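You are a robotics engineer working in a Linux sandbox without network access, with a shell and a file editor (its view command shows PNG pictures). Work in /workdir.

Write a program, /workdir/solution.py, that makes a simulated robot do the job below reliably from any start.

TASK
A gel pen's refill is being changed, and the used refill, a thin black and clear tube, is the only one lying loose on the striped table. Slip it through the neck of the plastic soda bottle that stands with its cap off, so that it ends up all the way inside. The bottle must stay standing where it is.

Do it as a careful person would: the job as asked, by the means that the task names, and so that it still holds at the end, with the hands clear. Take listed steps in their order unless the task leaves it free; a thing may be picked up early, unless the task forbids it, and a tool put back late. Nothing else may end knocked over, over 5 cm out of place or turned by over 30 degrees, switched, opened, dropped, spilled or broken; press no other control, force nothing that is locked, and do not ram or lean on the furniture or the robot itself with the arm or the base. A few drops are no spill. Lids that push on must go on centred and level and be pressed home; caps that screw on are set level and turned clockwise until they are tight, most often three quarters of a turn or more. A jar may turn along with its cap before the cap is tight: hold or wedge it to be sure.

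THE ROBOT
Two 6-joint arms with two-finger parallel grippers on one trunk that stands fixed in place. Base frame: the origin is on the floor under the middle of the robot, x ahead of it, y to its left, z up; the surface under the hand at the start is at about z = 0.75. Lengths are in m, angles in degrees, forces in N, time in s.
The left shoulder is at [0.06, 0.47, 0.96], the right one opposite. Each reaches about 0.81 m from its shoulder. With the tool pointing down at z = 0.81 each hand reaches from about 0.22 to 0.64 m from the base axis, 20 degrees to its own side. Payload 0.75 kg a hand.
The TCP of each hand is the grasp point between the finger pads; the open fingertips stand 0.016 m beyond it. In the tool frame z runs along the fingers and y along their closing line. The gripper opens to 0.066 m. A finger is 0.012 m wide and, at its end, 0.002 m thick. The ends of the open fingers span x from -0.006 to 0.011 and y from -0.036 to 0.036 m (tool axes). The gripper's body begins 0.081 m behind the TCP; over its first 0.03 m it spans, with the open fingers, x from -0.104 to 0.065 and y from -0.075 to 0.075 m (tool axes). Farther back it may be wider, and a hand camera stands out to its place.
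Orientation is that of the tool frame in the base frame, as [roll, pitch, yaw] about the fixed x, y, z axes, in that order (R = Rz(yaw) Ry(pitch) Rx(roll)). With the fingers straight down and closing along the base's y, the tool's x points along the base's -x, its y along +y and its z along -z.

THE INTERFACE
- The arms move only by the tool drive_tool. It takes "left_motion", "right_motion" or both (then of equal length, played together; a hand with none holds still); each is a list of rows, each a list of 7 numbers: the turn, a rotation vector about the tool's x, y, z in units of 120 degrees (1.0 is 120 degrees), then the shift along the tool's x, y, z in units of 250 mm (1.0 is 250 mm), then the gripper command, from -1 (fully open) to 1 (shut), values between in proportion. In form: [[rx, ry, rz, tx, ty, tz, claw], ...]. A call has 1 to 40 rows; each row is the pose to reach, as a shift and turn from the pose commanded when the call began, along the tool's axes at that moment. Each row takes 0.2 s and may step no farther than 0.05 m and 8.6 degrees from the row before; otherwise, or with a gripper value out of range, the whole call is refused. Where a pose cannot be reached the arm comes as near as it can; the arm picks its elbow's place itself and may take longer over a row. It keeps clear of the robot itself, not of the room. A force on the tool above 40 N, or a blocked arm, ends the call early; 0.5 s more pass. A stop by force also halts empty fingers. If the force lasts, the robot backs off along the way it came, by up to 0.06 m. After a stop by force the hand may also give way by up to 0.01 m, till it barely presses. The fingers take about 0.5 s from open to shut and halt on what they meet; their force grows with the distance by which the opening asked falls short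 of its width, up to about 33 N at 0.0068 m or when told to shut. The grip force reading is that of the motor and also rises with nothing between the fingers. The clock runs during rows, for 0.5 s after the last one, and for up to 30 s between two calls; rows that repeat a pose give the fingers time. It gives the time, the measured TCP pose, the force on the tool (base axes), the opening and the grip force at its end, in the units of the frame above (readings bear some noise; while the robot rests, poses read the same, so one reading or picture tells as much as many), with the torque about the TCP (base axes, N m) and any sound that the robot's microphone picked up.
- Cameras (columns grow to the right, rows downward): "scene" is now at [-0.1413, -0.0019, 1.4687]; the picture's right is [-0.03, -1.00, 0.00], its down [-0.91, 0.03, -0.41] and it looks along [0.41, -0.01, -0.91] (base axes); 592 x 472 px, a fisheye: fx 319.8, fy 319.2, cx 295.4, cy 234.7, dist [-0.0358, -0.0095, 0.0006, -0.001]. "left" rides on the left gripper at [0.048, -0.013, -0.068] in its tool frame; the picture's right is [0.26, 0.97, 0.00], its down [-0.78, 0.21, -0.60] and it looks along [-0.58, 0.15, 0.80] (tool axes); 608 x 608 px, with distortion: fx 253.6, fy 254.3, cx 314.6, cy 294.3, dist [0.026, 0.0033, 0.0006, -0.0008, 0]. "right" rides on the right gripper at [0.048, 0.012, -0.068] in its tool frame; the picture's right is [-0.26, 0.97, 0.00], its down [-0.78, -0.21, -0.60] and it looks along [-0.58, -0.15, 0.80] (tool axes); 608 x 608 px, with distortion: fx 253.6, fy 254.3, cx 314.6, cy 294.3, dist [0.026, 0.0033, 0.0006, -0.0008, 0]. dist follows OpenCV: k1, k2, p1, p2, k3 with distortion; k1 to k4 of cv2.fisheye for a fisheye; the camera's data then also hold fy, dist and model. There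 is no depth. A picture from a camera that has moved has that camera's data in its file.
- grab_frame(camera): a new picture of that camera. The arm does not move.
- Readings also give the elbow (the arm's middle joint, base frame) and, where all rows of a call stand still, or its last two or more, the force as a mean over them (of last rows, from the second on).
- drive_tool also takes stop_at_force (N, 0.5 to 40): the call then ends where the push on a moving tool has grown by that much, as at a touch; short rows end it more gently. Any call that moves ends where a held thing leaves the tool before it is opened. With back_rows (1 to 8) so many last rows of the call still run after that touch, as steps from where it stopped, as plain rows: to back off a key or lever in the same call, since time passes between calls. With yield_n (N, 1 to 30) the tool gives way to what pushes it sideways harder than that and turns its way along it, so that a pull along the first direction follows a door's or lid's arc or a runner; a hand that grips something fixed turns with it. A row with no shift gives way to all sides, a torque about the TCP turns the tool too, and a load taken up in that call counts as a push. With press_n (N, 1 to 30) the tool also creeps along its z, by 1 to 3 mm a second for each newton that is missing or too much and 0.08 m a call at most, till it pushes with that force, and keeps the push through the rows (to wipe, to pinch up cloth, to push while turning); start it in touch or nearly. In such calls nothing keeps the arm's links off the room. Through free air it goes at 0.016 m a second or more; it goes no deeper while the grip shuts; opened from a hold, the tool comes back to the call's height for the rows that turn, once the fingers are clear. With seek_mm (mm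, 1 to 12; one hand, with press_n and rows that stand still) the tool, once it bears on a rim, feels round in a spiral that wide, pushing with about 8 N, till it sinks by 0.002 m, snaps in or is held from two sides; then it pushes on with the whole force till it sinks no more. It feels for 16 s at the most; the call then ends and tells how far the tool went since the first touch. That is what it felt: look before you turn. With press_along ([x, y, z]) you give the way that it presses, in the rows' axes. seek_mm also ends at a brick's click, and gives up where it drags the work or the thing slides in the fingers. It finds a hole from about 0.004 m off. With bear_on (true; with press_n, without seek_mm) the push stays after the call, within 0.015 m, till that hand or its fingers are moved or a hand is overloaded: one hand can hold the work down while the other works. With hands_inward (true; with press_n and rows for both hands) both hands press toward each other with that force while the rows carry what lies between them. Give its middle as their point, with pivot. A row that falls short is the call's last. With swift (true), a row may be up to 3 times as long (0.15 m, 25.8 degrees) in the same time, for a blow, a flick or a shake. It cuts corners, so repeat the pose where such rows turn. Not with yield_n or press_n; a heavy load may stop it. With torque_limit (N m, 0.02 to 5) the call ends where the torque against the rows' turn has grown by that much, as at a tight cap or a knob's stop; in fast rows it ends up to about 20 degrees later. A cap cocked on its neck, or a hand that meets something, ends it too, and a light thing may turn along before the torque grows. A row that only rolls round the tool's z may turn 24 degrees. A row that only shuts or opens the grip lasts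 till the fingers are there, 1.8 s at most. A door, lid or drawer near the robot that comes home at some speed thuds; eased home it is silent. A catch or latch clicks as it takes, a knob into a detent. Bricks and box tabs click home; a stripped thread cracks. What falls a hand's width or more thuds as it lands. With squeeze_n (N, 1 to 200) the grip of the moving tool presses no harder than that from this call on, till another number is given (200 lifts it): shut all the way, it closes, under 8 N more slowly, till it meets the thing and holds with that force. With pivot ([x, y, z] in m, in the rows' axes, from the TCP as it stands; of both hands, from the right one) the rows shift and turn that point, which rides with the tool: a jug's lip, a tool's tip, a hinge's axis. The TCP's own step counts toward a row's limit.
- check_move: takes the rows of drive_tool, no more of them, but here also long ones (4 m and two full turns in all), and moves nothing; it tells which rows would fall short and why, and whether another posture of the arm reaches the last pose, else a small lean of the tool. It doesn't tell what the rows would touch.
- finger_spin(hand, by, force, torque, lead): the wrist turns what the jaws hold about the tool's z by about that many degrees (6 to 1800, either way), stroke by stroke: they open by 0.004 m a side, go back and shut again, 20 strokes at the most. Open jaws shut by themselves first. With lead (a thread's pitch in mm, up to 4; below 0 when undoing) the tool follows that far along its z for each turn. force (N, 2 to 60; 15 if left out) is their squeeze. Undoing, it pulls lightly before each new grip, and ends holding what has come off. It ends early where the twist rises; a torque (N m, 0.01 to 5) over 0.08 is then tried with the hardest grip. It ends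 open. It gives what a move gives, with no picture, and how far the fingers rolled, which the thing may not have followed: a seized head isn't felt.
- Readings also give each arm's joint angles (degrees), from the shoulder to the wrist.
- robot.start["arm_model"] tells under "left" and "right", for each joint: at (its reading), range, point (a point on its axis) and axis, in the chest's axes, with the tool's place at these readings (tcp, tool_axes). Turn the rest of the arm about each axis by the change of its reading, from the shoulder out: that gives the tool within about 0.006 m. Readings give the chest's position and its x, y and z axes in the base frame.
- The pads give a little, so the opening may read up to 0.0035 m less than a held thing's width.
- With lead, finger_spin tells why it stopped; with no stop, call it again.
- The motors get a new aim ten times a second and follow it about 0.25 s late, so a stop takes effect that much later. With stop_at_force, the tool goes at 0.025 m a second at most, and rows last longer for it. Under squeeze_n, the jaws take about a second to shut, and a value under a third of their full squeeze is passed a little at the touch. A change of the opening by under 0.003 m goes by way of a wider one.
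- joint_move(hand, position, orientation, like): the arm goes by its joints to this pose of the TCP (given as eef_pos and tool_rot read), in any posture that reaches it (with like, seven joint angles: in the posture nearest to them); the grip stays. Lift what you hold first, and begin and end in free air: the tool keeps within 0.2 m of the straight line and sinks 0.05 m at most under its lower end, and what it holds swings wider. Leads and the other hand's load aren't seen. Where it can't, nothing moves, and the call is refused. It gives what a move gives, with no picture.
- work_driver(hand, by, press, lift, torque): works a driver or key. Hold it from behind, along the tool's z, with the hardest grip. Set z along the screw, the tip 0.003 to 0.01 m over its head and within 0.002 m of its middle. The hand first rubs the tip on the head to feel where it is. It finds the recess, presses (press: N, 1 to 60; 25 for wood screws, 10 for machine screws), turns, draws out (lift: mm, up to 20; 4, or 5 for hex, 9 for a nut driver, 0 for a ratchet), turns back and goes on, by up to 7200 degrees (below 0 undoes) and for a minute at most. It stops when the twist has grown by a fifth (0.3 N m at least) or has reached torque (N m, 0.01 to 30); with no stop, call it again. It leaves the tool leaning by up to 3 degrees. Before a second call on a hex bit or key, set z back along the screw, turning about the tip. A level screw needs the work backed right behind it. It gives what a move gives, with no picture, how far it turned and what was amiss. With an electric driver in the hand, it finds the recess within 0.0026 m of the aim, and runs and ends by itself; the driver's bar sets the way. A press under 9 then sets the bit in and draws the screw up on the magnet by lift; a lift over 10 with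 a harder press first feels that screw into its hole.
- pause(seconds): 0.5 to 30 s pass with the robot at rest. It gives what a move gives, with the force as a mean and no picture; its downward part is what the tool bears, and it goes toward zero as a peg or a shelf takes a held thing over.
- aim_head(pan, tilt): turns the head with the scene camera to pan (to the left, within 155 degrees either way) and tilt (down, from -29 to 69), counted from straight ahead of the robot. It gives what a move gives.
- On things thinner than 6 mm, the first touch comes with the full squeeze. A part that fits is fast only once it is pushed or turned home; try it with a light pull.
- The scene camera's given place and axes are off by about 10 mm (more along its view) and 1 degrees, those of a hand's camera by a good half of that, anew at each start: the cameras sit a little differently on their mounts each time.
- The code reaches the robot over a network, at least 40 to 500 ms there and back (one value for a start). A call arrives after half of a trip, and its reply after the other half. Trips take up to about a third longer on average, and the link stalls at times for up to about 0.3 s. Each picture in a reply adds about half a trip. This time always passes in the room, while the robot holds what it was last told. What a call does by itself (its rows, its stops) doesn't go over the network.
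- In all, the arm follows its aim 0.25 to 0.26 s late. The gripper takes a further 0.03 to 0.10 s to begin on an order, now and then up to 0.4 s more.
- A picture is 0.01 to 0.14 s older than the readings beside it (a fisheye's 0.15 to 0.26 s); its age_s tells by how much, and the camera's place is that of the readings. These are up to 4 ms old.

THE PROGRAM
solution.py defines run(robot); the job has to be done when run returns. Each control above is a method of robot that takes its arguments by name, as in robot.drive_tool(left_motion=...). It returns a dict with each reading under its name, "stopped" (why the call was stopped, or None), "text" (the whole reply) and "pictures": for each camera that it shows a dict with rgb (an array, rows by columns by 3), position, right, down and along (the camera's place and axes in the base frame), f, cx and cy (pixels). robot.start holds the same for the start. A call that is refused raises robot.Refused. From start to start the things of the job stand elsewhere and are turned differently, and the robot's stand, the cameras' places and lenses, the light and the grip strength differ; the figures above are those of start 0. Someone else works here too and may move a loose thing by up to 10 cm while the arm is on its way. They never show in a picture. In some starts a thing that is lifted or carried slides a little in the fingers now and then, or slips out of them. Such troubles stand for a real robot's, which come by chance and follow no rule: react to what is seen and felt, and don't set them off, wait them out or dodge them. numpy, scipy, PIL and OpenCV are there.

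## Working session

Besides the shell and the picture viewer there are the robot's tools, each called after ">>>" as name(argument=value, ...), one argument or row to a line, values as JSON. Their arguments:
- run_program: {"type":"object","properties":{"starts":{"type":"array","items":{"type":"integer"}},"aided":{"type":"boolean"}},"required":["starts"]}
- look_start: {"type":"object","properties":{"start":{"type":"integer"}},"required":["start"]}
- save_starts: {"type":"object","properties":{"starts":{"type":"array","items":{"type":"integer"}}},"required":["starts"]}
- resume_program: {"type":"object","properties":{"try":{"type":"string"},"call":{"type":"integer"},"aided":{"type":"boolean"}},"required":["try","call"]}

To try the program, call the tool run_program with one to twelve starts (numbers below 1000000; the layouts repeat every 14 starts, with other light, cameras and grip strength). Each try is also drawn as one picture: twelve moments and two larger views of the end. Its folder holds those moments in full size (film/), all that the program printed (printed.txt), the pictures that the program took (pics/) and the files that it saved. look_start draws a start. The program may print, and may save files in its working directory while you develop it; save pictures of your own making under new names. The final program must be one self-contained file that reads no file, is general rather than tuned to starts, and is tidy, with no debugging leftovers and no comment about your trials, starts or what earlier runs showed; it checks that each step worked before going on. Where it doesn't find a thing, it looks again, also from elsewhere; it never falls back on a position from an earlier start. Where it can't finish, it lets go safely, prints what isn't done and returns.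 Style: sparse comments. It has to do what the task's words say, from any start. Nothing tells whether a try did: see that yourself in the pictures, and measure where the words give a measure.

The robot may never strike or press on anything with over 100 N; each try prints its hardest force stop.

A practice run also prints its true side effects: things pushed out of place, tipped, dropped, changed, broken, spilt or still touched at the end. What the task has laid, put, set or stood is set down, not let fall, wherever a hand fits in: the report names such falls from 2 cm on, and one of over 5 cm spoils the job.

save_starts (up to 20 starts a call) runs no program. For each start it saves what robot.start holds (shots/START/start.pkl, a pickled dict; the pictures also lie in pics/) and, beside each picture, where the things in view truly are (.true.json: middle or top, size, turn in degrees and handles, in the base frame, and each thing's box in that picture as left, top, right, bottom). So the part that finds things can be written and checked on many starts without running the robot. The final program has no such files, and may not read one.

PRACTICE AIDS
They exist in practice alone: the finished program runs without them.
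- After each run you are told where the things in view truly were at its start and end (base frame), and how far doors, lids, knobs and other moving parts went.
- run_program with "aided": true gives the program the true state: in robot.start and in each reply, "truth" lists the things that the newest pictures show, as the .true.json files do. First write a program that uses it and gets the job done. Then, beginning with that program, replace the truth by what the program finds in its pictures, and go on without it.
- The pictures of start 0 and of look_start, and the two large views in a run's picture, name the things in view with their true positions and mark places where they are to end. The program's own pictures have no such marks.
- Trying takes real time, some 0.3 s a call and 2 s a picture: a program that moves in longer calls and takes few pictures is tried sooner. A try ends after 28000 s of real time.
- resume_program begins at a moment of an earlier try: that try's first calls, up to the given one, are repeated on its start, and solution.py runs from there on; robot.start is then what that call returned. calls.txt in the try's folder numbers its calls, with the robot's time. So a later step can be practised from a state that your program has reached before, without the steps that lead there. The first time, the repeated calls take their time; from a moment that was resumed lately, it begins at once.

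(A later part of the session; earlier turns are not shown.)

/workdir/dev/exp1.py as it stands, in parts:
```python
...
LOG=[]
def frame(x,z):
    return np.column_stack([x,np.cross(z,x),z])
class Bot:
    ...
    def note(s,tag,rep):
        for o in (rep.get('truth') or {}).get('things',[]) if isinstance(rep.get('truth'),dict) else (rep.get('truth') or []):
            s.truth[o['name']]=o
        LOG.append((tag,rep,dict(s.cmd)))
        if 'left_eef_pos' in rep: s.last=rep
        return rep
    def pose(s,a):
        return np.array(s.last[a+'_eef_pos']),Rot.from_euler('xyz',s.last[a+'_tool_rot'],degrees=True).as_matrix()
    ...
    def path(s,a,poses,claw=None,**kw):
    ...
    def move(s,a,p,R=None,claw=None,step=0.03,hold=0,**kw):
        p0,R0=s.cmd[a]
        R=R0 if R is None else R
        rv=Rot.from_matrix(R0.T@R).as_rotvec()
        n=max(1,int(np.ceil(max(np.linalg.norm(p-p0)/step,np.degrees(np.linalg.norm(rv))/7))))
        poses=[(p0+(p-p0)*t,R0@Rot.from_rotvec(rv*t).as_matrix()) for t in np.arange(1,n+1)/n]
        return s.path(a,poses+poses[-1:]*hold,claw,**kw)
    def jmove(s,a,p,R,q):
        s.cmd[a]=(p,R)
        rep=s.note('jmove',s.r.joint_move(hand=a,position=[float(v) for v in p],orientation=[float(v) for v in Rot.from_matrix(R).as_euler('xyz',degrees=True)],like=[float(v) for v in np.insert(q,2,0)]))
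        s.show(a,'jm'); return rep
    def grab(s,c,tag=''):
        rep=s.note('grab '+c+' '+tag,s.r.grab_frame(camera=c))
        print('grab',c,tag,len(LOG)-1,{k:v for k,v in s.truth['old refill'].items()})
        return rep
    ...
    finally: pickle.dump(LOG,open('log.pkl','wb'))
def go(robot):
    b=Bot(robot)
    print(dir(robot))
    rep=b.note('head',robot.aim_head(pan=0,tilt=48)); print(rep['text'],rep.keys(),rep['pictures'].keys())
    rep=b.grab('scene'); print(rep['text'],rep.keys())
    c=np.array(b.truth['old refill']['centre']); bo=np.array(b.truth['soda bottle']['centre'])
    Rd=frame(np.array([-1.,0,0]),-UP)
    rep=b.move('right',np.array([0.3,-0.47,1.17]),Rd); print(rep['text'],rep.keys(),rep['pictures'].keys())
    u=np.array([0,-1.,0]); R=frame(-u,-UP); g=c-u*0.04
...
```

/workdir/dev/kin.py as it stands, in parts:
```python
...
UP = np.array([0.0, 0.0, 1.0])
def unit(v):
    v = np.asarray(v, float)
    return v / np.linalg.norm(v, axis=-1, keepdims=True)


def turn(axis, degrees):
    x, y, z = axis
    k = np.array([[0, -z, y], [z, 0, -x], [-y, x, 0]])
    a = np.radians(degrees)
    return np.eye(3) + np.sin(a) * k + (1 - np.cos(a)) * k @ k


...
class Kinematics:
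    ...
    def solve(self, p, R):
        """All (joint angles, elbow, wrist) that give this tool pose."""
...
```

```bash
cd /workdir/runs/002_start0; ls . pics film; cat printed.txt | cut -c1-330; cat calls.txt | cut -c1-200 | head -12
```

```text
.:
calls.txt
film
film.png
log.pkl
pics
printed.txt
solution.py

film:
00_0s.png
01_2s.png
02_2s.png
03_8s.png
04_14s.png
05_16s.png
06_16s.png
07_21s.png
08_27s.png
09_32s.png
10_32s.png
11_32s.png

pics:
000_left.json
000_left.png
000_right.json
000_right.png
000_scene.json
000_scene.png
002_scene.json
002_scene.png
006_left.json
006_left.png
008_left.json
008_left.png
010_left.json
010_left.png
013_left.json
013_left.png
015_left.json
015_left.png
016_scene.json
016_scene.png
031_left.json
031_left.png
033_left.json
033_left.png
035_left.json
035_left.png
038_left.json
038_left.png
['Refused', '__class__', '__delattr__', '__dict__', '__dir__', '__doc__', '__eq__', '__firstlineno__', '__format__', '__ge__', '__getattr__', '__getattribute__', '__getstate__', '__gt__', '__hash__', '__init__', '__init_subclass__', '__le__', '__lt__', '__module__', '__ne__', '__new__', '__reduce__', '__reduce_ex__', '__repr__',
t: 1.3
left_eef_pos: [0.3003, 0.4701, 1.1639]
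left_tool_rot: [179.9, -0.3, -179.9]
left_force: [-0.7, -0.6, -1.5]
left_moment: [0.01, -0.28, 0.04]
left_finger_gap: 0.0662
left_gripper_force: 0.0
left_joint angles: [0.1, -19.0, 0.0, 89.4, -0.1, 109.9, 0.1]
left_elbow: [0.0188, 0.4692, 1.2616]
right_eef_pos: [0.2577, -0.1342, 1.1668]
right_tool_rot: [-179.4, -0.3, 180.0]
right_force: [-0.8, -2.2, -1.6]
right_moment: [0.07, -0.06, -0.05]
right_finger_gap: 0.0658
right_gripper_force: 0.1
right_joint angles: [59.6, 11.7, 0.0, 53.7, 0.0, 115.3, 59.5]
right_elbow: [0.1203, -0.3644, 1.2433]
chest position: [0.0, -0.0001, 0.96]
chest axes: [[1.0, 0.0, 0.0], [0.0, 1.0, 0.0], [0.0, 0.0, 1.0]]
head pan, tilt: [0.1, 48.0] dict_keys(['stopped', 'text', 't', 'left_eef_pos', 'left_tool_rot', 'left_force', 'left_moment', 'left_finger_gap', 'left_gripper_force', 'left_joint angles', 'left_elbow', 'right_eef_pos', 'right_tool_rot', 'right_force', 'right_moment', 'right_finger_gap', 'right_gripper_force', 'right_joint angles'
grab scene  2 {'name': 'old refill', 'centre': [0.331, 0.086, 0.752], 'size': [0.005, 0.005, 0.128], 'yaw': 0.0, 'tilt': 90, 'foot_top_z': [0.749, 0.756]}
taken dict_keys(['stopped', 'text', 'taken', 'truth', 'pictures'])
 right t 4.7 p [ 0.3018 -0.4714  1.1669] err [ 1.8 -1.4 -3.1] [0.7 0.7 0.1] F [1.4, 0.5, -3.7] gap 0.0658 0.1 q [-0.8, -18.2, 0.0, 88.2, 0.7, 110.8, -0.8] None
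t: 4.7
left_eef_pos: [0.3002, 0.4701, 1.164]
left_tool_rot: [179.9, -0.3, -179.9]
left_force: [-0.6, -0.6, -1.6]
left_moment: [-0.01, -0.21, 0.05]
left_finger_gap: 0.0662
left_gripper_force: 0.0
left_joint angles: [0.1, -19.0, 0.0, 89.4, -0.1, 109.9, 0.1]
left_elbow: [0.0188, 0.4692, 1.2616]
right_eef_pos: [0.3018, -0.4714, 1.1669]
right_tool_rot: [179.3, -0.7, -179.9]
right_force: [1.4, 0.5, -3.7]
right_moment: [-0.1, -0.4, -0.01]
right_finger_gap: 0.0658
right_gripper_force: 0.1
right_joint angles: [-0.8, -18.2, 0.0, 88.2, 0.7, 110.8, -0.8]
right_elbow: [0.023, -0.4696, 1.2643]
right joints allow a turn about the tool's z of: [170.0, -170.0]
chest position: [0.0, -0.0001, 0.96]
chest axes: [[1.0, 0.0, 0.0], [0.0, 1.0, 0.0], [0.0, 0.0, 1.0]]
head pan, tilt: [0.1, 48.0] dict_keys(['stopped', 'text', 't', 'left_eef_pos', 'left_tool_rot', 'left_force', 'left_moment', 'left_finger_gap', 'left_gripper_force', 'left_joint angles', 'left_elbow', 'right_eef_pos', 'right_tool_rot', 'right_force', 'right_moment', 'right_finger_gap', 'right_gripper_force', 'right_joint angles'
 left t 8.1 p [0.3295 0.1782 0.999 ] err [-1.5  2.2 -1. ] [ 0.6 -0.2  0.5] F [-10.1, 11.3, -3.9] gap 0.0662 0.0 q [47.5, 8.3, 0.0, 91.1, -0.6, 80.9, -41.9] None
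grab left  5 {'name': 'old refill', 'centre': [0.331, 0.086, 0.752], 'size': [0.005, 0.005, 0.128], 'yaw': 0.0, 'tilt': 90, 'foot_top_z': [0.749, 0.756]}
jm left t 9.6 p [0.3315 0.128  0.8923] err [0.5 2.  0.3] [ 0.4 -0.  -0.1] F [1.6, -1.7, 6.2] gap 0.0662 0.2 q [51.7, 21.5, 0.0, 93.2, -0.3, 65.7, -38.3] None
t: 9.6
left_eef_pos: [0.3315, 0.128, 0.8923]
left_tool_rot: [-180.0, -0.4, 89.9]
left_force: [1.6, -1.7, 6.2]
left_moment: [0.3, 0.13, -0.06]
left_finger_gap: 0.0662
left_gripper_force: 0.2
left_joint angles: [51.7, 21.5, 0.0, 93.2, -0.3, 65.7, -38.3]
left_elbow: [0.1619, 0.3391, 1.2199]
right_eef_pos: [0.3016, -0.4724, 1.1674]
right_tool_rot: [179.3, -0.7, -180.0]
right_force: [1.6, 1.7, -2.3]
right_moment: [-0.11, -0.24, -0.07]
right_finger_gap: 0.0658
right_gripper_force: 0.0
right_joint angles: [-1.1, -18.3, 0.0, 88.1, 0.8, 110.9, -0.9]
right_elbow: [0.0218, -0.4671, 1.2646]
chest position: [0.0, -0.0001, 0.96]
chest axes: [[1.0, 0.0, 0.0], [0.0, 1.0, 0.0], [0.0, 0.0, 1.0]]
head pan, tilt: [0.1, 48.0]
grab left  7 {'name': 'old refill', 'centre': [0.331, 0.086, 0.752], 'size': [0.005, 0.005, 0.128], 'yaw': 0.0, 'tilt': 90, 'foot_top_z': [0.749, 0.756]}
 left t 11.8 p [0.3307 0.1269 0.8896] err [-0.3  0.9 -2.4] [0.4 0.3 0. ] F [-4.7, 6.2, 1.9] gap 0.0001 24.3 q [51.7, 21.8, 0.0, 93.2, 0.0, 65.4, -38.3] None
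grab left  9 {'name': 'old refill', 'centre': [0.331, 0.086, 0.752], 'size': [0.005, 0.005, 0.128], 'yaw': 0.0, 'tilt': 90, 'foot_top_z': [0.749, 0.756]}
 left t 13.7 p [0.3304 0.1275 0.8316] err [-0.6  1.5 -0.4] [0.3 0.2 0. ] F [1.9, -1.3, 7.0] gap 0.0259 0.0 q [51.7, 27.1, 0.0, 97.1, -0.1, 56.2, -38.3] None
grab left  11 {'name': 'old refill', 'centre': [0.331, 0.086, 0.752], 'size': [0.005, 0.005, 0.128], 'yaw': 0.0, 'tilt': 90, 'foot_top_z': [0.749, 0.756]}
 left t 15.1 p [0.3312 0.1269 0.7961] err [ 0.2  0.9 -0.9] [0.4 0.2 0. ] F [2.5, -2.3, 4.8] gap 0.0259 0.1 q [51.7, 31.2, 0.0, 98.0, -0.1, 51.2, -38.3] None
grab left  13 {'name': 'old refill', 'centre': [0.331, 0.086, 0.752], 'size': [0.005, 0.005, 0.128], 'yaw': 0.0, 'tilt': 90, 'foot_top_z': [0.749, 0.756]}
grab scene  14 {'name': 'old refill', 'centre': [0.331, 0.086, 0.752], 'size': [0.005, 0.005, 0.128], 'yaw': 0.0, 'tilt': 90, 'foot_top_z': [0.749, 0.756]}
 left t 16.6 p [0.3311 0.1266 0.7856] err [ 0.1  0.6 -1.4] [0.3 0.2 0. ] F [1.7, -1.4, 5.9] gap 0.0259 0.1 q [51.7, 32.5, 0.0, 98.2, -0.1, 49.7, -38.3] None
 left t 17.4 p [0.3313 0.1268 0.7828] err [ 0.3  0.8 -1.2] [0.3 0.2 0. ] F [2.2, -2.0, 6.0] gap 0.0259 0.1 q [51.7, 32.8, 0.0, 98.3, -0.1, 49.3, -38.3] None
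 left t 18.3 p [0.331  0.1272 0.7788] err [ 0.   1.2 -2.2] [0.4 0.3 0. ] F [0.2, -0.4, 5.8] gap 0.0259 0.1 q [51.7, 33.3, 0.0, 98.3, -0.1, 48.9, -38.3] None
 left t 19.2 p [0.3306 0.1273 0.776 ] err [-0.4  1.3 -2. ] [0.5 0.3 0. ] F [-1.9, 2.5, 5.7] gap 0.0259 0.1 q [51.7, 33.7, 0.0, 98.3, -0.1, 48.6, -38.3] None
 left t 20.1 p [0.3308 0.1271 0.7734] err [-0.2  1.1 -1.6] [0.5 0.3 0. ] F [0.2, 0.3, 5.6] gap 0.0259 0.0 q [51.7, 34.0, 0.0, 98.3, -0.1, 48.2, -38.3] None
 left t 21.1 p [0.3312 0.1266 0.7713] err [ 0.2  0.6 -0.7] [ 0.4  0.2 -0.1] F [2.2, -1.3, 5.8] gap 0.0259 0.0 q [51.7, 34.3, 0.0, 98.4, -0.1, 47.8, -38.3] None
 left t 21.9 p [0.3312 0.1266 0.768 ] err [ 0.2  0.6 -1. ] [ 0.3  0.2 -0.1] F [2.8, -2.7, 5.7] gap 0.0259 0.1 q [51.7, 34.7, 0.0, 98.4, -0.1, 47.3, -38.3] None
 left t 22.9 p [0.3307 0.1268 0.7669] err [-0.3  0.8  0.9] [ 0.4  0.2 -0.1] F [-0.7, 1.3, 10.8] gap 0.0262 0.3 q [51.7, 34.8, 0.0, 98.4, -0.1, 47.2, -38.3] None
 left t 23.7 p [0.331  0.1268 0.7668] err [0.  0.8 3.8] [ 0.3  0.2 -0.1] F [1.0, 0.1, 17.5] gap 0.0262 1.2 q [51.7, 34.8, 0.0, 98.4, -0.1, 47.1, -38.3] None
 left t 24.7 p [0.3311 0.1268 0.7668] err [0.1 0.8 6.8] [ 0.3  0.1 -0.1] F [-1.5, 3.0, 23.7] gap 0.0267 2.2 q [51.7, 34.8, 0.0, 98.5, -0.2, 47.1, -38.3] None
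 left t 25.6 p [0.3315 0.127  0.7669] err [0.5 1.  9.9] [ 0.2 -0.  -0.1] F [0.3, 0.5, 28.1] gap 0.0268 2.8 q [51.7, 34.7, 0.0, 98.6, -0.2, 46.8, -38.3] None
 left t 26.5 p [0.3316 0.1269 0.7669] err [ 0.6  0.9 12.9] [ 0.1 -0.  -0.1] F [-5.0, 8.6, 32.8] gap 0.0269 2.9 q [51.7, 34.7, 0.0, 98.6, -0.2, 46.8, -38.3] None
grab left  27 {'name': 'old refill', 'centre': [0.331, 0.086, 0.752], 'size': [0.005, 0.005, 0.128], 'yaw': 0.0, 'tilt': 90, 'foot_top_z': [0.749, 0.756]}
 left t 27.7 p [0.326  0.1244 0.7674] err [-5.  -1.6 13.4] [ 0.1 -0.2 -0.1] F [-0.1, 1.4, -0.1] gap 0.024 0.0 q [52.5, 34.4, 0.0, 99.2, -0.4, 46.4, -37.3] stopped in row 1 (left hand): the force on the tool passed its limit at 59 N (the readings are from after the stop); the commanded pose is now the measured one
t: 27.7
left_eef_pos: [0.326, 0.1244, 0.7674]
left_tool_rot: [179.8, -0.1, 89.9]
left_force: [-0.1, 1.4, -0.1]
left_mean force: [-6.62, 8.97, 34.57]
left_moment: [-0.23, -0.27, -0.02]
left_finger_gap: 0.024
left_gripper_force: 0.0
left_joint angles: [52.5, 34.4, 0.0, 99.2, -0.4, 46.4, -37.3]
left_elbow: [0.1926, 0.297, 1.1765]
right_eef_pos: [0.3007, -0.4724, 1.1685]
right_tool_rot: [179.2, -0.5, 180.0]
right_force: [2.5, 0.5, 4.9]
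right_mean force: [3.22, 0.89, -0.02]
right_moment: [-0.05, 0.29, -0.03]
right_finger_gap: 0.0658
right_gripper_force: 0.0
right_joint angles: [-1.2, -18.4, 0.0, 88.0, 0.8, 111.0, -1.0]
right_elbow: [0.0235, -0.4689, 1.2632]
left joints allow a turn about the tool's z of: [130.0, -210.0]
chest position: [0.0, -0.0001, 0.96]
chest axes: [[1.0, 0.0, 0.0], [0.0, 1.0, 0.0], [0.0, 0.0, 1.0]]
head pan, tilt: [0.1, 48.0]
stops so far: 1, the hardest at 59 N
stopped in row 1 (left hand): the force on the tool passed its limit at 59 N (the readings are from after the stop); the commanded pose is now the measured one
grab left  29 {'name': 'old refill', 'centre': [0.322, 0.082, 0.753], 'size': [0.005, 0.005, 0.128], 'yaw': -2.0, 'tilt': 90, 'foot_top_z': [0.75, 0.755]}
 left t 29.4 p [0.3218 0.1284 0.8497] err [-9.2  2.4 -2.3] [ 1.6  1.3 -0.4] F [0.2, 0.5, -8.0] gap 0.0038 32.9 q [52.6, 25.2, 0.0, 96.2, 0.0, 60.6, -37.9] None
grab left  31 {'name': 'old refill', 'centre': [0.319, 0.087, 0.835], 'size': [0.005, 0.005, 0.128], 'yaw': 177.0, 'tilt': 92, 'foot_top_z': [0.83, 0.841]}
 left t 31.8 p [0.3256 0.1225 1.0511] err [-5.4 -3.5 -0.9] [ 1.3  1.  -0.5] F [-0.9, 0.4, -8.0] gap 0.0038 33.2 q [52.6, 16.9, 0.0, 69.0, 0.0, 95.8, -37.9] None
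grab left  33 {'name': 'old refill', 'centre': [0.325, 0.081, 1.038], 'size': [0.005, 0.005, 0.128], 'yaw': 178.0, 'tilt': 91, 'foot_top_z': [1.033, 1.043]}
[(array([ 69.4984,  34.0301,  62.7657, -99.8327,  35.0943, -78.1156]), array([0.1361, 0.2664, 1.1753]), array([ 0.2404, -0.0127,  1.1399])), (array([ 69.4984,  34.0301,  62.7657,  80.1772, -35.0965, 101.8726]), array([0.1361, 0.2664, 1.1753]), array([ 0.2404, -0.0127,  1.1399]))]
solution.py:133: UserWarning: Gimbal lock detected. Setting third angle to zero since it is not possible to uniquely determine all angles.
  try: go(robot)
Traceback (most recent call last):
  File "solution.py", line 133, in run
    try: go(robot)
         ~~^^^^^^^
  File "solution.py", line 162, in go
    b.jmove('left',p,Ri,q); b.grab('left'); b.grab('scene')
    ~~~~~~~^^^^^^^^^^^^^^^
  File "solution.py", line 126, in jmove
    rep=s.note('jmove',s.r.joint_move(hand=a,position=[float(v) for v in p],orientation=[float(v) for v in Rot.from_matrix(R).as_euler('xyz',degrees=True)],like=[float(v) for v in np.insert(q,2,0)]))
                       ~~~~~~~~~~~~~~^^^^^^^^^^^^^^^^^^^^^^^^^^^^^^^^^^^^^^^^^^^^^^^^^^^^^^^^^^^^^^^^^^^^^^^^^^^^^^^^^^^^^^^^^^^^^^^^^^^^^^^^^^^^^^^^^^^^^^^^^^^^^^^^^^^^^^^^^^^^^^^^^^^^^^^^^^^^^^^^^
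Refused: it found no way there; nothing moved
1 1.3 s aim_head
2 1.5 s grab_frame
3 4.7 s drive_tool
4 8.1 s drive_tool
5 8.3 s grab_frame
6 9.6 s joint_move
7 9.8 s grab_frame
8 11.8 s drive_tool
9 11.9 s grab_frame
10 13.7 s drive_tool
11 13.9 s grab_frame
12 15.1 s drive_tool
```

View /workdir/runs/002_start0/film.png

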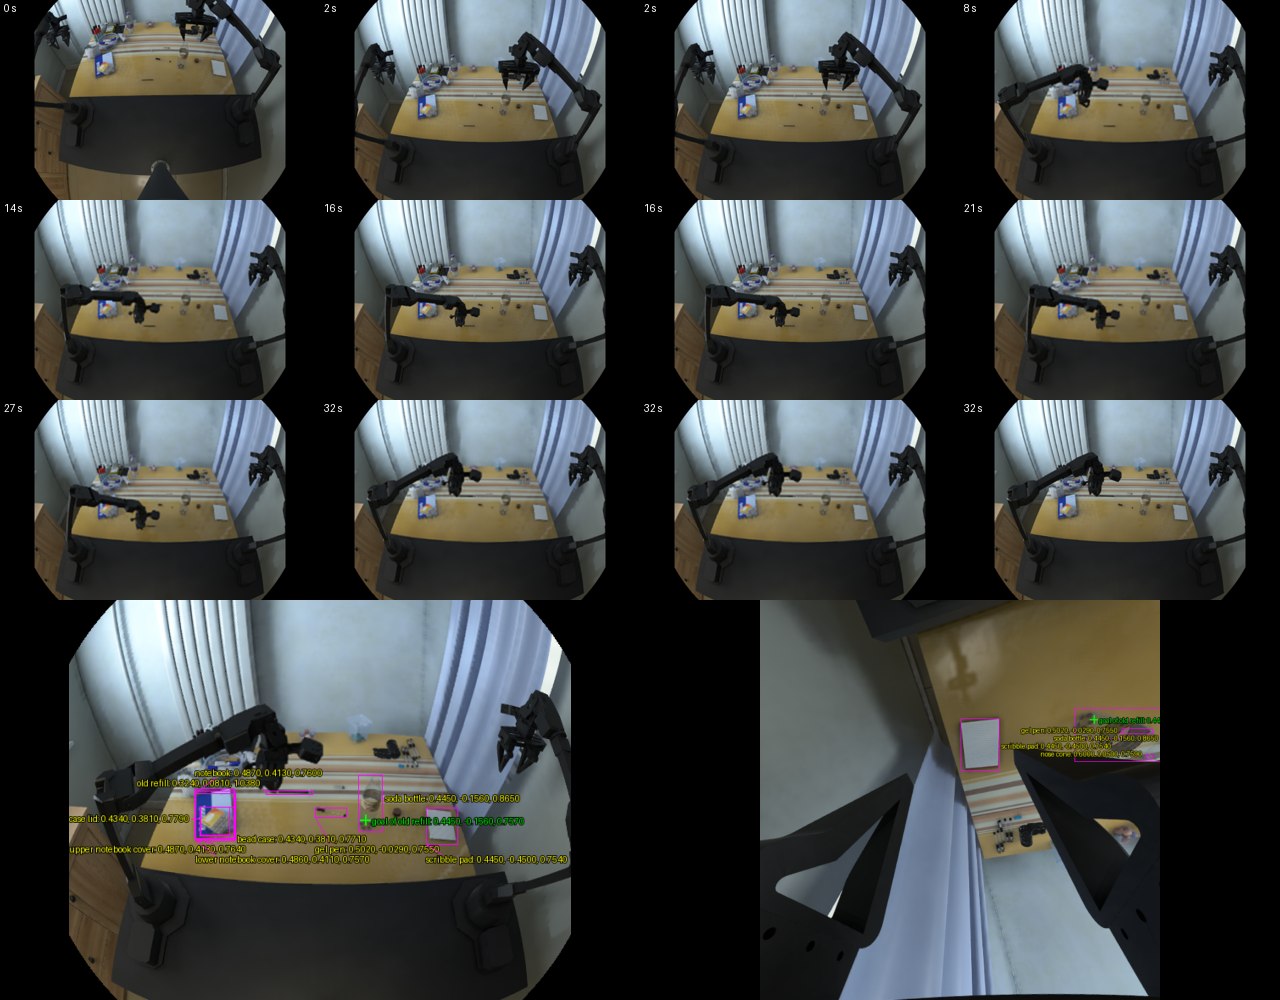

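```bash
cd /workdir; cat > dev/mont.py <<'EOF'
import sys,cv2,numpy as np,os
def mont(ims,out,cols=3,labels=None):
    h=max(i.shape[0] for i in ims); w=max(i.shape[1] for i in ims)
    rows=(len(ims)+cols-1)//cols
    M=np.zeros((rows*h,cols*w,3),np.uint8)
    for k,i in enumerate(ims):
        i=np.ascontiguousarray(i if i.ndim==3 else np.dstack([i]*3))
        if labels: cv2.putText(i,str(labels[k]),(4,14),0,0.45,(0,255,0),1)
        M[k//cols*h:k//cols*h+i.shape[0],k%cols*w:k%cols*w+i.shape[1]]=i
    cv2.imwrite(out,M)
if __name__=='__main__':
    fs=sys.argv[3:]
    mont([cv2.imread(f) for f in fs],sys.argv[1],int(sys.argv[2]),[os.path.basename(f) for f in fs])
EOF
cd runs/002_start0/pics; python3 /workdir/dev/mont.py /workdir/view/a.png 3 008_left.png 010_left.png 013_left.png 015_left.png 031_left.png 038_left.png
```

```text
(no output)
```

View /workdir/view/a.png

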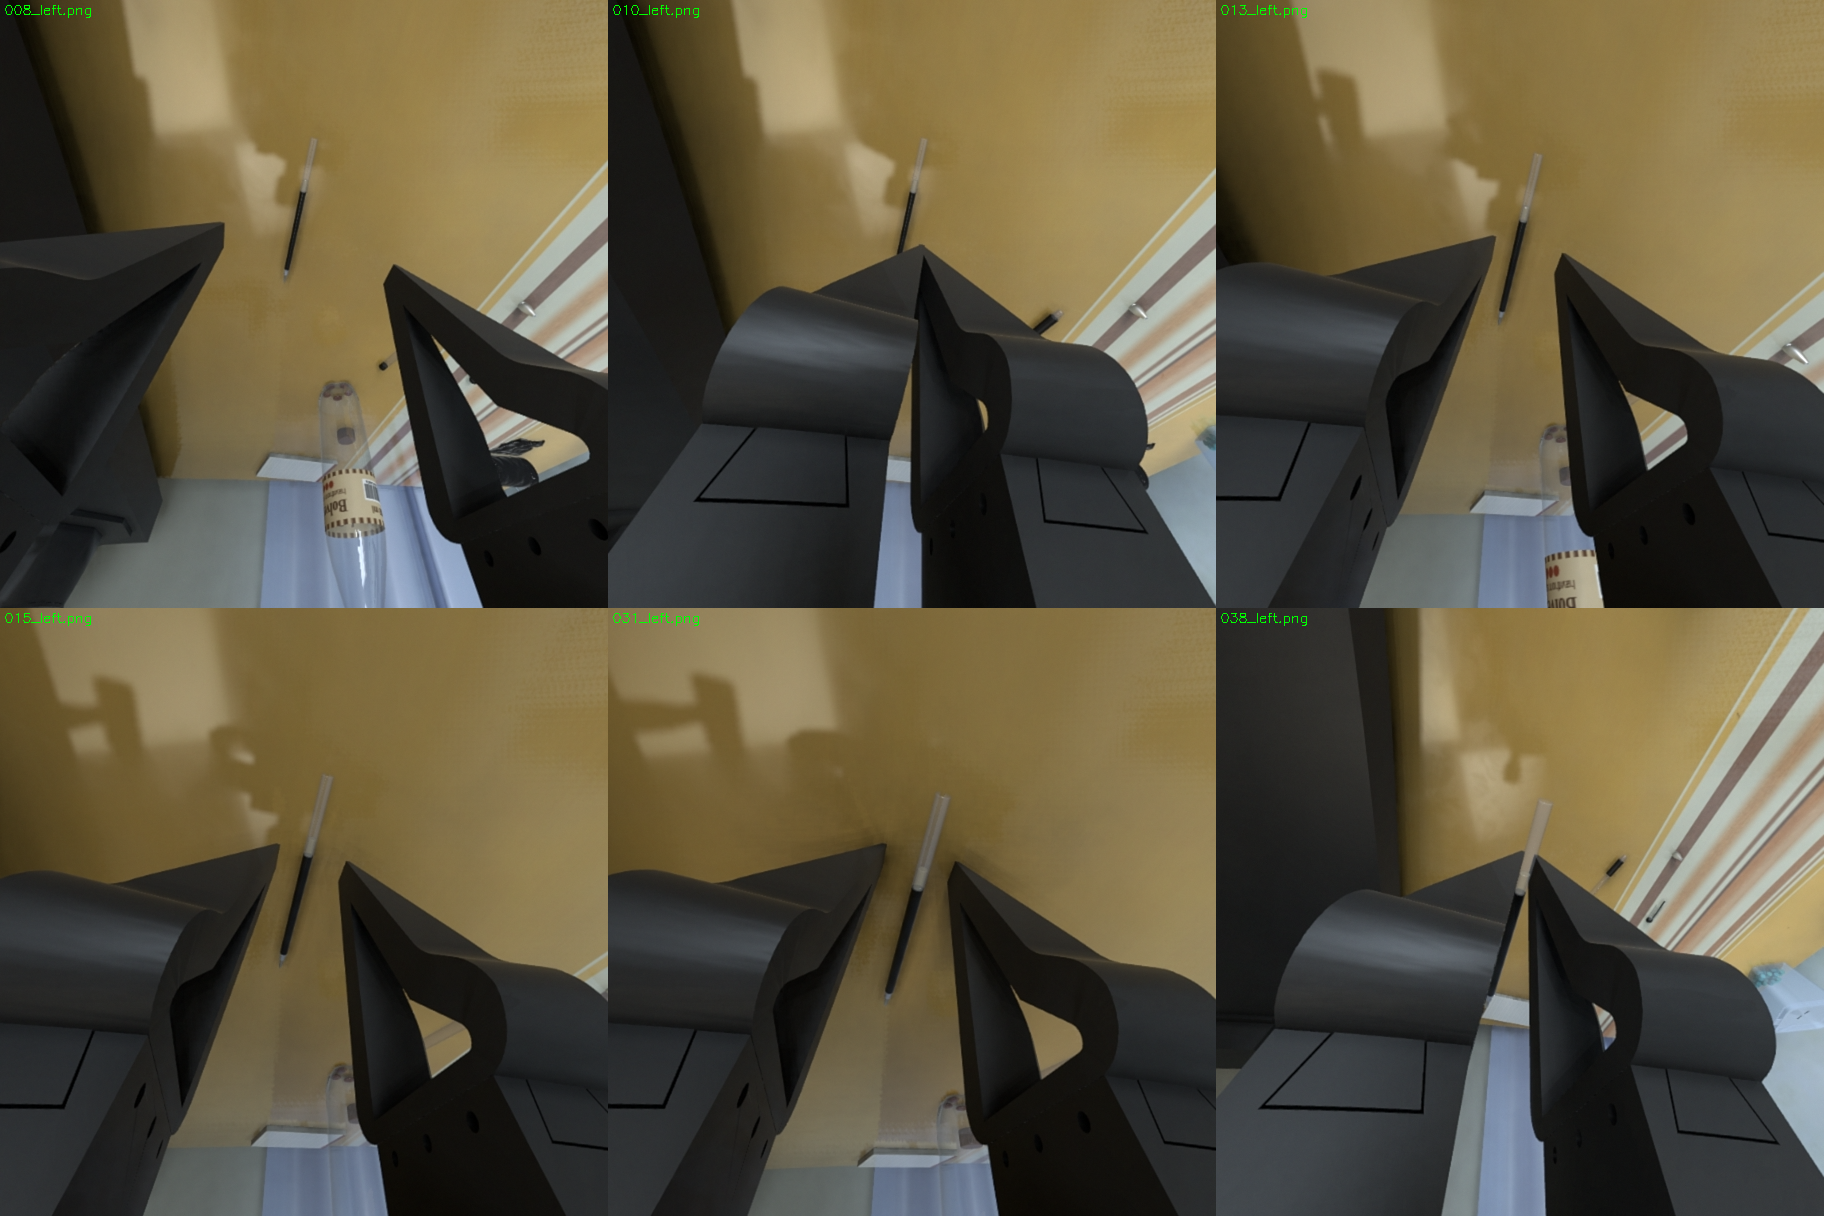

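```bash
cd /workdir/dev; python3 - <<'EOF'
s=open('exp1.py').read()
open('bot.py','w').write(s[:s.index('def go(robot)')].replace("print('grab',c,tag,len(LOG)-1,{k:v for k,v in s.truth['old refill'].items()})","print('grab',c,tag,len(LOG)-1,[s.truth['old refill'][k] for k in ('centre','yaw','tilt','foot_top_z')])"))
EOF
cat > exp2.py <<'EOF'
def view_pose(side,T,az,el,D,beta):
    h=turn(UP,az)[:,0]; lat=np.cross(UP,h)
    v=turn(lat,el)@h; z=turn(lat,el+beta)@h; x=turn(lat,el+beta+90)@h
    R=frame(x,z)
    return T-v*D-R@np.array([0.048,0,-0.068]),R
def go(robot):
    b=Bot(robot)
    b.note('head',robot.aim_head(pan=0,tilt=48))
    Rd=frame(np.array([-1.,0,0]),-UP)
    b.move('right',np.array([0.3,-0.47,1.17]),Rd)
    b.move('left',np.array([0.3,0.47,1.17]),Rd)
    b.grab('scene','survey')
    c=np.array(b.truth['old refill']['centre']); bo=np.array(b.truth['soda bottle']['centre'])
    k=b.kin['left']
    u=np.array([0,-1.,0]); R=frame(u,-UP); g=c-u*0.042
    nat=lambda k,p,R: min((x[0] for x in k.solve(p,R)),key=lambda q:abs(q[3]))
    b.jmove('left',g+UP*0.3,R,nat(k,g+UP*0.3,R)); b.grab('left','h30')
    b.move('left',g+UP*0.16,R,claw=1,hold=2); b.grab('left','h16')
    c=np.array(b.truth['old refill']['centre']); g=c-u*0.042
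    b.move('left',g+UP*0.08,R,claw=0.2,hold=2); b.grab('left','h8')
    c=np.array(b.truth['old refill']['centre']); g=c-u*0.042
    b.move('left',g+UP*0.04,R); b.grab('left','h4')
    e0=b.pose('left')[0][2]-b.cmd['left'][0][2]
    for h in np.arange(0.03,0.0,-0.003):
        b.move('left',g+UP*h,R)
        e=b.pose('left')[0][2]-b.cmd['left'][0][2]
        if e-e0>0.002: break
    b.move('left',b.cmd['left'][0]+UP*(e-0.000))
    b.grab('left','touch')
    b.move('left',b.cmd['left'][0],claw=1,hold=3); b.grab('left','shut')
    b.move('left',g+UP*0.1); b.grab('left','lift')
    b.move('left',g+UP*0.3); b.grab('left','lift2')
    neck=np.array([bo[0],bo[1],0.98])
    h=unit((neck-k.shoulder)*[1,1,0]); Ri=frame(-UP,h)
    p=k.shoulder+h*0.55; p[2]=1.14
    b.jmove('left',p,Ri,nat(k,p,Ri)); b.grab('left','up'); b.grab('scene','up')
    b.move('left',neck+UP*0.16-h*0.04)
    b.move('left',neck+UP*0.13-h*0.013); b.grab('left','over'); b.grab('scene','over')
    kr=b.kin['right']
    az0=np.degrees(np.arctan2(*(neck-kr.shoulder)[1::-1]))
    for daz,el,D in [(-45,20,0.22),(-45,35,0.24),(0,25,0.2),(45,35,0.24),(45,20,0.22),(45,5,0.2)]:
        p,R=view_pose('right',neck,az0+daz,el,D,30)
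        try:
            q=max((x[0] for x in kr.solve(p,R)),key=lambda q:q[4]); print(q)
            b.jmove('right',p,R,q); b.grab('right',f'view {daz} {el}')
        except Exception as e: print('fail',e)
    b.grab('scene','watch'); b.grab('left','watch')
    for d in [(0.005,0,0),(0,0.005,0),(-0.002,0,0),(0,-0.002,0),(-0.003,-0.003,0)]:
        p=b.cmd['left'][0]+d; h=unit((p-k.shoulder)*[1,1,0])
        b.move('left',p,frame(-UP,h)); b.grab('right','nudge')
    b.move('left',b.cmd['left'][0]-h*0.06); b.grab('right','back')
    for i in range(3):
        b.move('left',b.cmd['left'][0]-UP*0.03,step=0.01); b.grab('right','down')
EOF
cat kin.py bot.py exp2.py > ../solution.py
```

```text
(no output)
```

>>> run_program(
  starts=[0,5,2],
  aided=true,
)

```text
start 0: the program crashed; ended at 28 s after 28 calls; force stops 0; side effects: pen refill is still touched; picture: runs/003_start0/film.png
truly, at the start (base frame, m): old refill middle [0.331, 0.086, 0.752], turned 0.0 degrees; soda bottle middle [0.445, -0.156, 0.865], turned 18.0 degrees; wooden bead middle [0.4, 0.385, 0.771], turned 160.0 degrees; wooden bead middle [0.395, 0.371, 0.771], turned 35.0 degrees; case lid middle [0.434, 0.381, 0.779], turned to -0.0 degrees (shut 0.0, open 170.0); wooden bead middle [0.386, 0.358, 0.771], turned -90.0 degrees; wooden bead middle [0.414, 0.378, 0.771], turned -175.0 degrees; wooden bead middle [0.409, 0.364, 0.771], turned 60.0 degrees; wooden bead middle [0.4, 0.351, 0.771], turned -65.0 degrees; wooden bead middle [0.428, 0.371, 0.771], turned -150.0 degrees; wooden bead middle [0.423, 0.357, 0.771], turned 85.0 degrees; bead case middle [0.434, 0.381, 0.771], turned -117.0 degrees; wooden bead middle [0.415, 0.344, 0.771], turned -40.0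 degrees; wooden bead middle [0.442, 0.363, 0.771], turned -125.0 degrees; wooden bead middle [0.438, 0.35, 0.771], turned 109.0 degrees; wooden bead middle [0.429, 0.337, 0.771], turned -14.0 degrees
truly, at the end (base frame, m): old refill middle [0.331, 0.087, 1.018], turned 6.0 degrees; soda bottle middle [0.445, -0.156, 0.865], turned 18.0 degrees; wooden bead middle [0.443, 0.33, 0.771], turned 10.0 degrees; gel pen middle [0.502, -0.029, 0.755], turned 164.0 degrees; wooden bead middle [0.451, 0.343, 0.771], turned 135.0 degrees; case lid middle [0.434, 0.381, 0.779], turned to -0.0 degrees (shut 0.0, open 170.0); bead case middle [0.434, 0.381, 0.771], turned -117.0 degrees; nose cone middle [0.6, 0.05, 0.759], turned -90.0 degrees; upper notebook cover middle [0.487, 0.413, 0.764], turned to -0.0 degrees (shut 0.0, open 178.0); notebook middle [0.487, 0.413, 0.76], turned -72.0 degrees; lower notebook cover middle [0.486, 0.411, 0.757], turned to -0.0 degrees (shut 0.0, open 178.0); notebook middle [0.486, 0.411, 0.753], turned -73.0 degrees; scribble pad middle [0.445, -0.45, 0.754], turned -98.0 degrees
truly, parts that move: case lid turns from 0 (shut) to 170 (open) degrees: -0 at the start, -0 to -0 on the way, -0 at the end; upper notebook cover turns from 0 (shut) to 178 (open) degrees: -0 at the start, -0 to -0 on the way, -0 at the end; lower notebook cover turns from 0 (shut) to 178 (open) degrees: -0 at the start, -0 to -0 on the way, -0 at the end
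3  0.9 -0.1] [0.3 0.3 0. ] F [1.5, -2.2, 9.0] gap 0.0262 0.1 q [51.5, 34.6, 0.0, 98.8, 0.1, 47.0, 141.4] None
 left t 20.7 p [0.3315 0.1289 0.7669] err [0.5 0.9 2.9] [ 0.3  0.3 -0.1] F [-0.2, 0.4, 16.1] gap 0.0264 0.1 q [51.5, 34.6, 0.0, 98.8, 0.0, 46.9, 141.4] None
 left t 21.6 p [0.3315 0.1289 0.7669] err [0.5 0.9 0. ] [ 0.3  0.2 -0.1] F [-0.8, 0.9, 11.6] gap 0.0264 0.4 q [51.5, 34.6, 0.0, 98.8, 0.0, 46.9, 141.4] None
grab left touch 21 [[0.331, 0.086, 0.752], 0.0, 90, [0.749, 0.756]]
 left t 23.6 p [0.3278 0.1269 0.7665] err [-3.2 -1.1 -0.4] [ 0.1  0.3 -0.3] F [1.7, -5.8, 12.9] gap 0.0035 32.7 q [51.9, 34.5, 0.0, 99.1, 0.3, 46.6, 141.4] None
grab left shut 23 [[0.324, 0.084, 0.754], 2.0, 92, [0.749, 0.76]]
 left t 25.3 p [0.3254 0.1341 0.8291] err [ -5.6   6.1 -22.9] [ 2.1  1.7 -0.2] F [-1.4, 0.0, -8.8] gap 0.0035 32.3 q [51.7, 27.3, 0.0, 97.3, 0.1, 58.0, 141.4] None
grab left lift 25 [[0.323, 0.093, 0.816], 5.0, 93, [0.809, 0.824]]
 left t 27.7 p [0.3319 0.1275 1.0302] err [  0.9  -0.5 -21.8] [ 2.1  1.7 -0.1] F [0.4, -0.3, -7.1] gap 0.0035 33.1 q [51.5, 17.4, 0.0, 72.3, 0.1, 92.9, 141.4] None
grab left lift2 27 [[0.331, 0.087, 1.018], 6.0, 94, [1.01, 1.025]]
solution.py:133: UserWarning: Gimbal lock detected. Setting third angle to zero since it is not possible to uniquely determine all angles.
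  try: go(robot)
Traceback (most recent call last):
  File "solution.py", line 133, in run
    try: go(robot)
         ~~^^^^^^^
  File "solution.py", line 170, in go
    b.jmove('left',p,Ri,nat(k,p,Ri)); b.grab('left','up'); b.grab('scene','up')
    ~~~~~~~^^^^^^^^^^^^^^^^^^^^^^^^^
  File "solution.py", line 126, in jmove
    rep=s.note('jmove',s.r.joint_move(hand=a,position=[float(v) for v in p],orientation=[float(v) for v in Rot.from_matrix(R).as_euler('xyz',degrees=True)],like=[float(v) for v in np.insert(q,2,0)]))
                       ~~~~~~~~~~~~~~^^^^^^^^^^^^^^^^^^^^^^^^^^^^^^^^^^^^^^^^^^^^^^^^^^^^^^^^^^^^^^^^^^^^^^^^^^^^^^^^^^^^^^^^^^^^^^^^^^^^^^^^^^^^^^^^^^^^^^^^^^^^^^^^^^^^^^^^^^^^^^^^^^^^^^^^^^^^^^^^^
Refused: it found no way there; nothing moved

start 5: the program crashed; ended at 7 s after 4 calls; force stops 0; side effects: none; picture: runs/003_start5/film.png
truly, at the start (base frame, m): old refill middle [0.431, 0.036, 0.752], turned 0.0 degrees; soda bottle middle [0.463, -0.203, 0.865], turned 3.0 degrees
truly, at the end (base frame, m): old refill middle [0.431, 0.036, 0.752], turned 0.0 degrees; soda bottle middle [0.463, -0.203, 0.865], turned 3.0 degrees
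 right t 4.4 p [ 0.3035 -0.4718  1.1681] err [ 3.5 -1.8 -1.9] [0.4 0.4 0.3] F [8.0, 0.9, 3.9] gap 0.0657 0.1 q [-0.8, -18.0, 0.0, 87.7, 0.5, 110.8, -0.9] None
 left t 5.6 p [0.2994 0.4699 1.1678] err [-0.6 -0.1 -2.2] [0.2 0.3 0.1] F [-5.1, -1.2, -9.1] gap 0.0661 0.1 q [0.1, -18.9, 0.0, 88.5, -0.2, 110.7, 0.1] None
grab scene survey 4 [[0.431, 0.036, 0.752], 0.0, 90, [0.749, 0.756]]
Traceback (most recent call last):
  File "solution.py", line 133, in run
    try: go(robot)
         ~~^^^^^^^
  File "solution.py", line 151, in go
    b.jmove('left',g+UP*0.3,R,nat(k,g+UP*0.3,R)); b.grab('left','h30')
                              ~~~^^^^^^^^^^^^^^
  File "solution.py", line 150, in <lambda>
    nat=lambda k,p,R: min((x[0] for x in k.solve(p,R)),key=lambda q:abs(q[3]))
                      ~~~^^^^^^^^^^^^^^^^^^^^^^^^^^^^^^^^^^^^^^^^^^^^^^^^^^^^^
ValueError: min() iterable argument is empty

start 2: the program crashed; ended at 30 s after 28 calls; force stops 0; side effects: pen refill is still touched; picture: runs/003_start2/film.png
truly, at the start (base frame, m): old refill middle [0.381, 0.136, 0.752], turned 0.0 degrees; soda bottle middle [0.311, -0.163, 0.865], turned 172.0 degrees
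truly, at the end (base frame, m): old refill middle [0.379, 0.134, 1.019], turned 2.0 degrees; soda bottle middle [0.311, -0.163, 0.865], turned 172.0 degrees; gel pen middle [0.552, 0.021, 0.755], turned 164.0 degrees; case lid middle [0.484, 0.431, 0.779], turned to -0.0 degrees (shut 0.0, open 170.0); bead case middle [0.484, 0.431, 0.771], turned -117.0 degrees; upper notebook cover middle [0.537, 0.463, 0.764], turned to -0.0 degrees (shut 0.0, open 178.0); notebook middle [0.537, 0.463, 0.76], turned -72.0 degrees; notebook middle [0.536, 0.461, 0.753], turned -73.0 degrees
truly, parts that move: case lid turns from 0 (shut) to 170 (open) degrees: -0 at the start, -0 to -0 on the way, -0 at the end; upper notebook cover turns from 0 (shut) to 178 (open) degrees: -0 at the start, -0 to -0 on the way, -0 at the end; lower notebook cover turns from 0 (shut) to 178 (open) degrees: -0 at the start, -0 to -0 on the way, -0 at the end
-1.5] [0.3 0.2 0. ] F [-1.9, 1.8, 10.1] gap 0.0257 0.0 q [42.2, 34.3, 0.0, 99.9, -0.1, 46.1, 132.2] None
 left t 22.7 p [0.3805 0.1796 0.7655] err [-0.5  1.6  1.5] [0.3 0.1 0. ] F [-1.3, 1.8, 14.4] gap 0.0265 1.2 q [42.2, 34.3, 0.0, 99.9, -0.1, 46.1, 132.2] None
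 left t 23.6 p [0.3805 0.1797 0.7655] err [-0.5  1.7  0. ] [0.3 0.1 0. ] F [5.1, -3.6, 12.1] gap 0.0265 1.3 q [42.2, 34.3, 0.0, 99.9, -0.1, 46.0, 132.2] None
grab left touch 21 [[0.381, 0.136, 0.752], 0.0, 90, [0.749, 0.756]]
 left t 25.6 p [0.3762 0.1788 0.7654] err [-4.8  0.8 -0.1] [ 0.5  0.8 -0.3] F [-12.0, 8.4, 11.8] gap 0.004 33.4 q [42.6, 34.3, 0.0, 100.0, 0.2, 46.6, 132.1] None
grab left shut 23 [[0.374, 0.136, 0.753], -1.0, 91, [0.749, 0.758]]
 left t 27.2 p [0.3746 0.1816 0.8308] err [ -6.4   3.6 -21.2] [ 2.   2.2 -0.2] F [-0.2, -0.2, -8.1] gap 0.004 32.9 q [42.5, 27.1, 0.0, 97.3, 0.1, 58.5, 132.2] None
grab left lift 25 [[0.373, 0.139, 0.818], 1.0, 92, [0.813, 0.824]]
 left t 29.5 p [0.3797 0.176  1.0312] err [ -1.3  -2.  -20.8] [ 2.   2.3 -0.2] F [2.1, -0.8, -6.8] gap 0.004 33.2 q [42.5, 17.0, 0.0, 72.8, 0.1, 93.2, 132.3] None
grab left lift2 27 [[0.379, 0.134, 1.018], 2.0, 92, [1.013, 1.024]]
solution.py:133: UserWarning: Gimbal lock detected. Setting third angle to zero since it is not possible to uniquely determine all angles.
  try: go(robot)
Traceback (most recent call last):
  File "solution.py", line 133, in run
    try: go(robot)
         ~~^^^^^^^
  File "solution.py", line 170, in go
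    b.jmove('left',p,Ri,nat(k,p,Ri)); b.grab('left','up'); b.grab('scene','up')
    ~~~~~~~^^^^^^^^^^^^^^^^^^^^^^^^^
  File "solution.py", line 126, in jmove
    rep=s.note('jmove',s.r.joint_move(hand=a,position=[float(v) for v in p],orientation=[float(v) for v in Rot.from_matrix(R).as_euler('xyz',degrees=True)],like=[float(v) for v in np.insert(q,2,0)]))
                       ~~~~~~~~~~~~~~^^^^^^^^^^^^^^^^^^^^^^^^^^^^^^^^^^^^^^^^^^^^^^^^^^^^^^^^^^^^^^^^^^^^^^^^^^^^^^^^^^^^^^^^^^^^^^^^^^^^^^^^^^^^^^^^^^^^^^^^^^^^^^^^^^^^^^^^^^^^^^^^^^^^^^^^^^^^^^^^^
Refused: it found no way there; nothing moved
```

```bash
cd /workdir/runs; grep -v -e File -e '\^\^' 003_start0/printed.txt | cut -c1-200 | head -32; cd 003_start0/pics; ls *.png; python3 /workdir/dev/mont.py /workdir/view/a.png 3 $(ls *left.png | sed -n '2p;3p;4p;5p;6p;8p')
```

```text
 right t 4.4 p [ 0.3016 -0.4709  1.1668] err [ 1.6 -0.9 -3.2] [0.6 0.7 0.2] F [1.8, 0.6, -3.2] gap 0.0658 0.1 q [-0.7, -18.3, 0.0, 88.3, 0.6, 110.8, -0.6] None
 left t 5.4 p [0.2992 0.4694 1.1677] err [-0.8 -0.6 -2.3] [0.1 0.2 0.1] F [-6.2, 2.1, -10.7] gap 0.0662 0.0 q [0.1, -19.0, 0.0, 88.6, -0.1, 110.6, 0.1] None
grab scene survey 4 [[0.331, 0.086, 0.752], 0.0, 90, [0.749, 0.756]]
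jm left t 8.4 p [0.3295 0.1312 1.0468] err [-1.5  3.2 -5.2] [ 0.8  0.7 -0.1] F [-10.0, 14.2, -5.4] gap 0.0662 0.0 q [51.5, 15.3, 0.0, 72.2, 0.1, 93.5, 141.3] None
grab left h30 6 [[0.331, 0.086, 0.752], 0.0, 90, [0.749, 0.756]]
 left t 10.8 p [0.33   0.1303 0.9116] err [-1.   2.3 -0.4] [ 0.1  0.1 -0.1] F [0.9, -1.4, 6.3] gap 0.0 23.8 q [51.5, 19.4, 0.0, 92.4, 0.1, 68.3, 141.3] None
grab left h16 8 [[0.331, 0.086, 0.752], 0.0, 90, [0.749, 0.756]]
 left t 12.8 p [0.3304 0.1301 0.8314] err [-0.6  2.1 -0.6] [0.3 0.3 0. ] F [2.3, -1.2, 6.7] gap 0.0262 0.0 q [51.5, 26.8, 0.0, 97.7, 0.1, 55.9, 141.4] None
grab left h8 10 [[0.331, 0.086, 0.752], 0.0, 90, [0.749, 0.756]]
 left t 14.2 p [0.3313 0.1289 0.7914] err [ 0.3  0.9 -0.6] [0.3 0.3 0. ] F [2.6, -2.3, 5.1] gap 0.0262 0.0 q [51.5, 31.6, 0.0, 98.5, 0.1, 50.3, 141.4] None
grab left h4 12 [[0.331, 0.086, 0.752], 0.0, 90, [0.749, 0.756]]
 left t 15.3 p [0.3313 0.1287 0.7811] err [ 0.3  0.7 -0.9] [0.3 0.3 0. ] F [1.7, -1.7, 5.9] gap 0.0262 0.0 q [51.5, 32.9, 0.0, 98.6, 0.1, 48.9, 141.4] None
 left t 16.3 p [0.3313 0.1288 0.7779] err [ 0.3  0.8 -1.1] [0.4 0.3 0. ] F [1.8, -1.7, 5.2] gap 0.0262 0.2 q [51.5, 33.3, 0.0, 98.7, 0.1, 48.5, 141.4] None
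 left t 17.2 p [0.3314 0.1285 0.7748] err [ 0.4  0.5 -1.2] [0.3 0.3 0. ] F [2.3, -2.7, 5.6] gap 0.0262 0.1 q [51.5, 33.7, 0.0, 98.7, 0.1, 48.0, 141.4] None
 left t 18.0 p [0.3314 0.1288 0.7716] err [ 0.4  0.8 -1.4] [0.3 0.3 0. ] F [1.6, -1.4, 6.2] gap 0.0262 0.1 q [51.5, 34.1, 0.0, 98.7, 0.1, 47.6, 141.4] None
 left t 18.9 p [0.3311 0.1287 0.7693] err [ 0.1  0.7 -0.7] [0.3 0.3 0. ] F [2.2, -1.8, 5.1] gap 0.0262 0.0 q [51.5, 34.4, 0.0, 98.8, 0.1, 47.3, 141.4] None
 left t 19.8 p [0.3313 0.1289 0.7669] err [ 0.3  0.9 -0.1] [0.3 0.3 0. ] F [1.5, -2.2, 9.0] gap 0.0262 0.1 q [51.5, 34.6, 0.0, 98.8, 0.1, 47.0, 141.4] None
 left t 20.7 p [0.3315 0.1289 0.7669] err [0.5 0.9 2.9] [ 0.3  0.3 -0.1] F [-0.2, 0.4, 16.1] gap 0.0264 0.1 q [51.5, 34.6, 0.0, 98.8, 0.0, 46.9, 141.4] None
 left t 21.6 p [0.3315 0.1289 0.7669] err [0.5 0.9 0. ] [ 0.3  0.2 -0.1] F [-0.8, 0.9, 11.6] gap 0.0264 0.4 q [51.5, 34.6, 0.0, 98.8, 0.0, 46.9, 141.4] None
grab left touch 21 [[0.331, 0.086, 0.752], 0.0, 90, [0.749, 0.756]]
 left t 23.6 p [0.3278 0.1269 0.7665] err [-3.2 -1.1 -0.4] [ 0.1  0.3 -0.3] F [1.7, -5.8, 12.9] gap 0.0035 32.7 q [51.9, 34.5, 0.0, 99.1, 0.3, 46.6, 141.4] None
grab left shut 23 [[0.324, 0.084, 0.754], 2.0, 92, [0.749, 0.76]]
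 left t 25.3 p [0.3254 0.1341 0.8291] err [ -5.6   6.1 -22.9] [ 2.1  1.7 -0.2] F [-1.4, 0.0, -8.8] gap 0.0035 32.3 q [51.7, 27.3, 0.0, 97.3, 0.1, 58.0, 141.4] None
grab left lift 25 [[0.323, 0.093, 0.816], 5.0, 93, [0.809, 0.824]]
 left t 27.7 p [0.3319 0.1275 1.0302] err [  0.9  -0.5 -21.8] [ 2.1  1.7 -0.1] F [0.4, -0.3, -7.1] gap 0.0035 33.1 q [51.5, 17.4, 0.0, 72.3, 0.1, 92.9, 141.4] None
grab left lift2 27 [[0.331, 0.087, 1.018], 6.0, 94, [1.01, 1.025]]
solution.py:133: UserWarning: Gimbal lock detected. Setting third angle to zero since it is not possible to uniquely determine all angles.
  try: go(robot)
Traceback (most recent call last):
000_left.png
000_right.png
000_scene.png
005_scene.png
007_left.png
010_left.png
012_left.png
014_left.png
025_left.png
027_left.png
029_left.png
032_left.png
```

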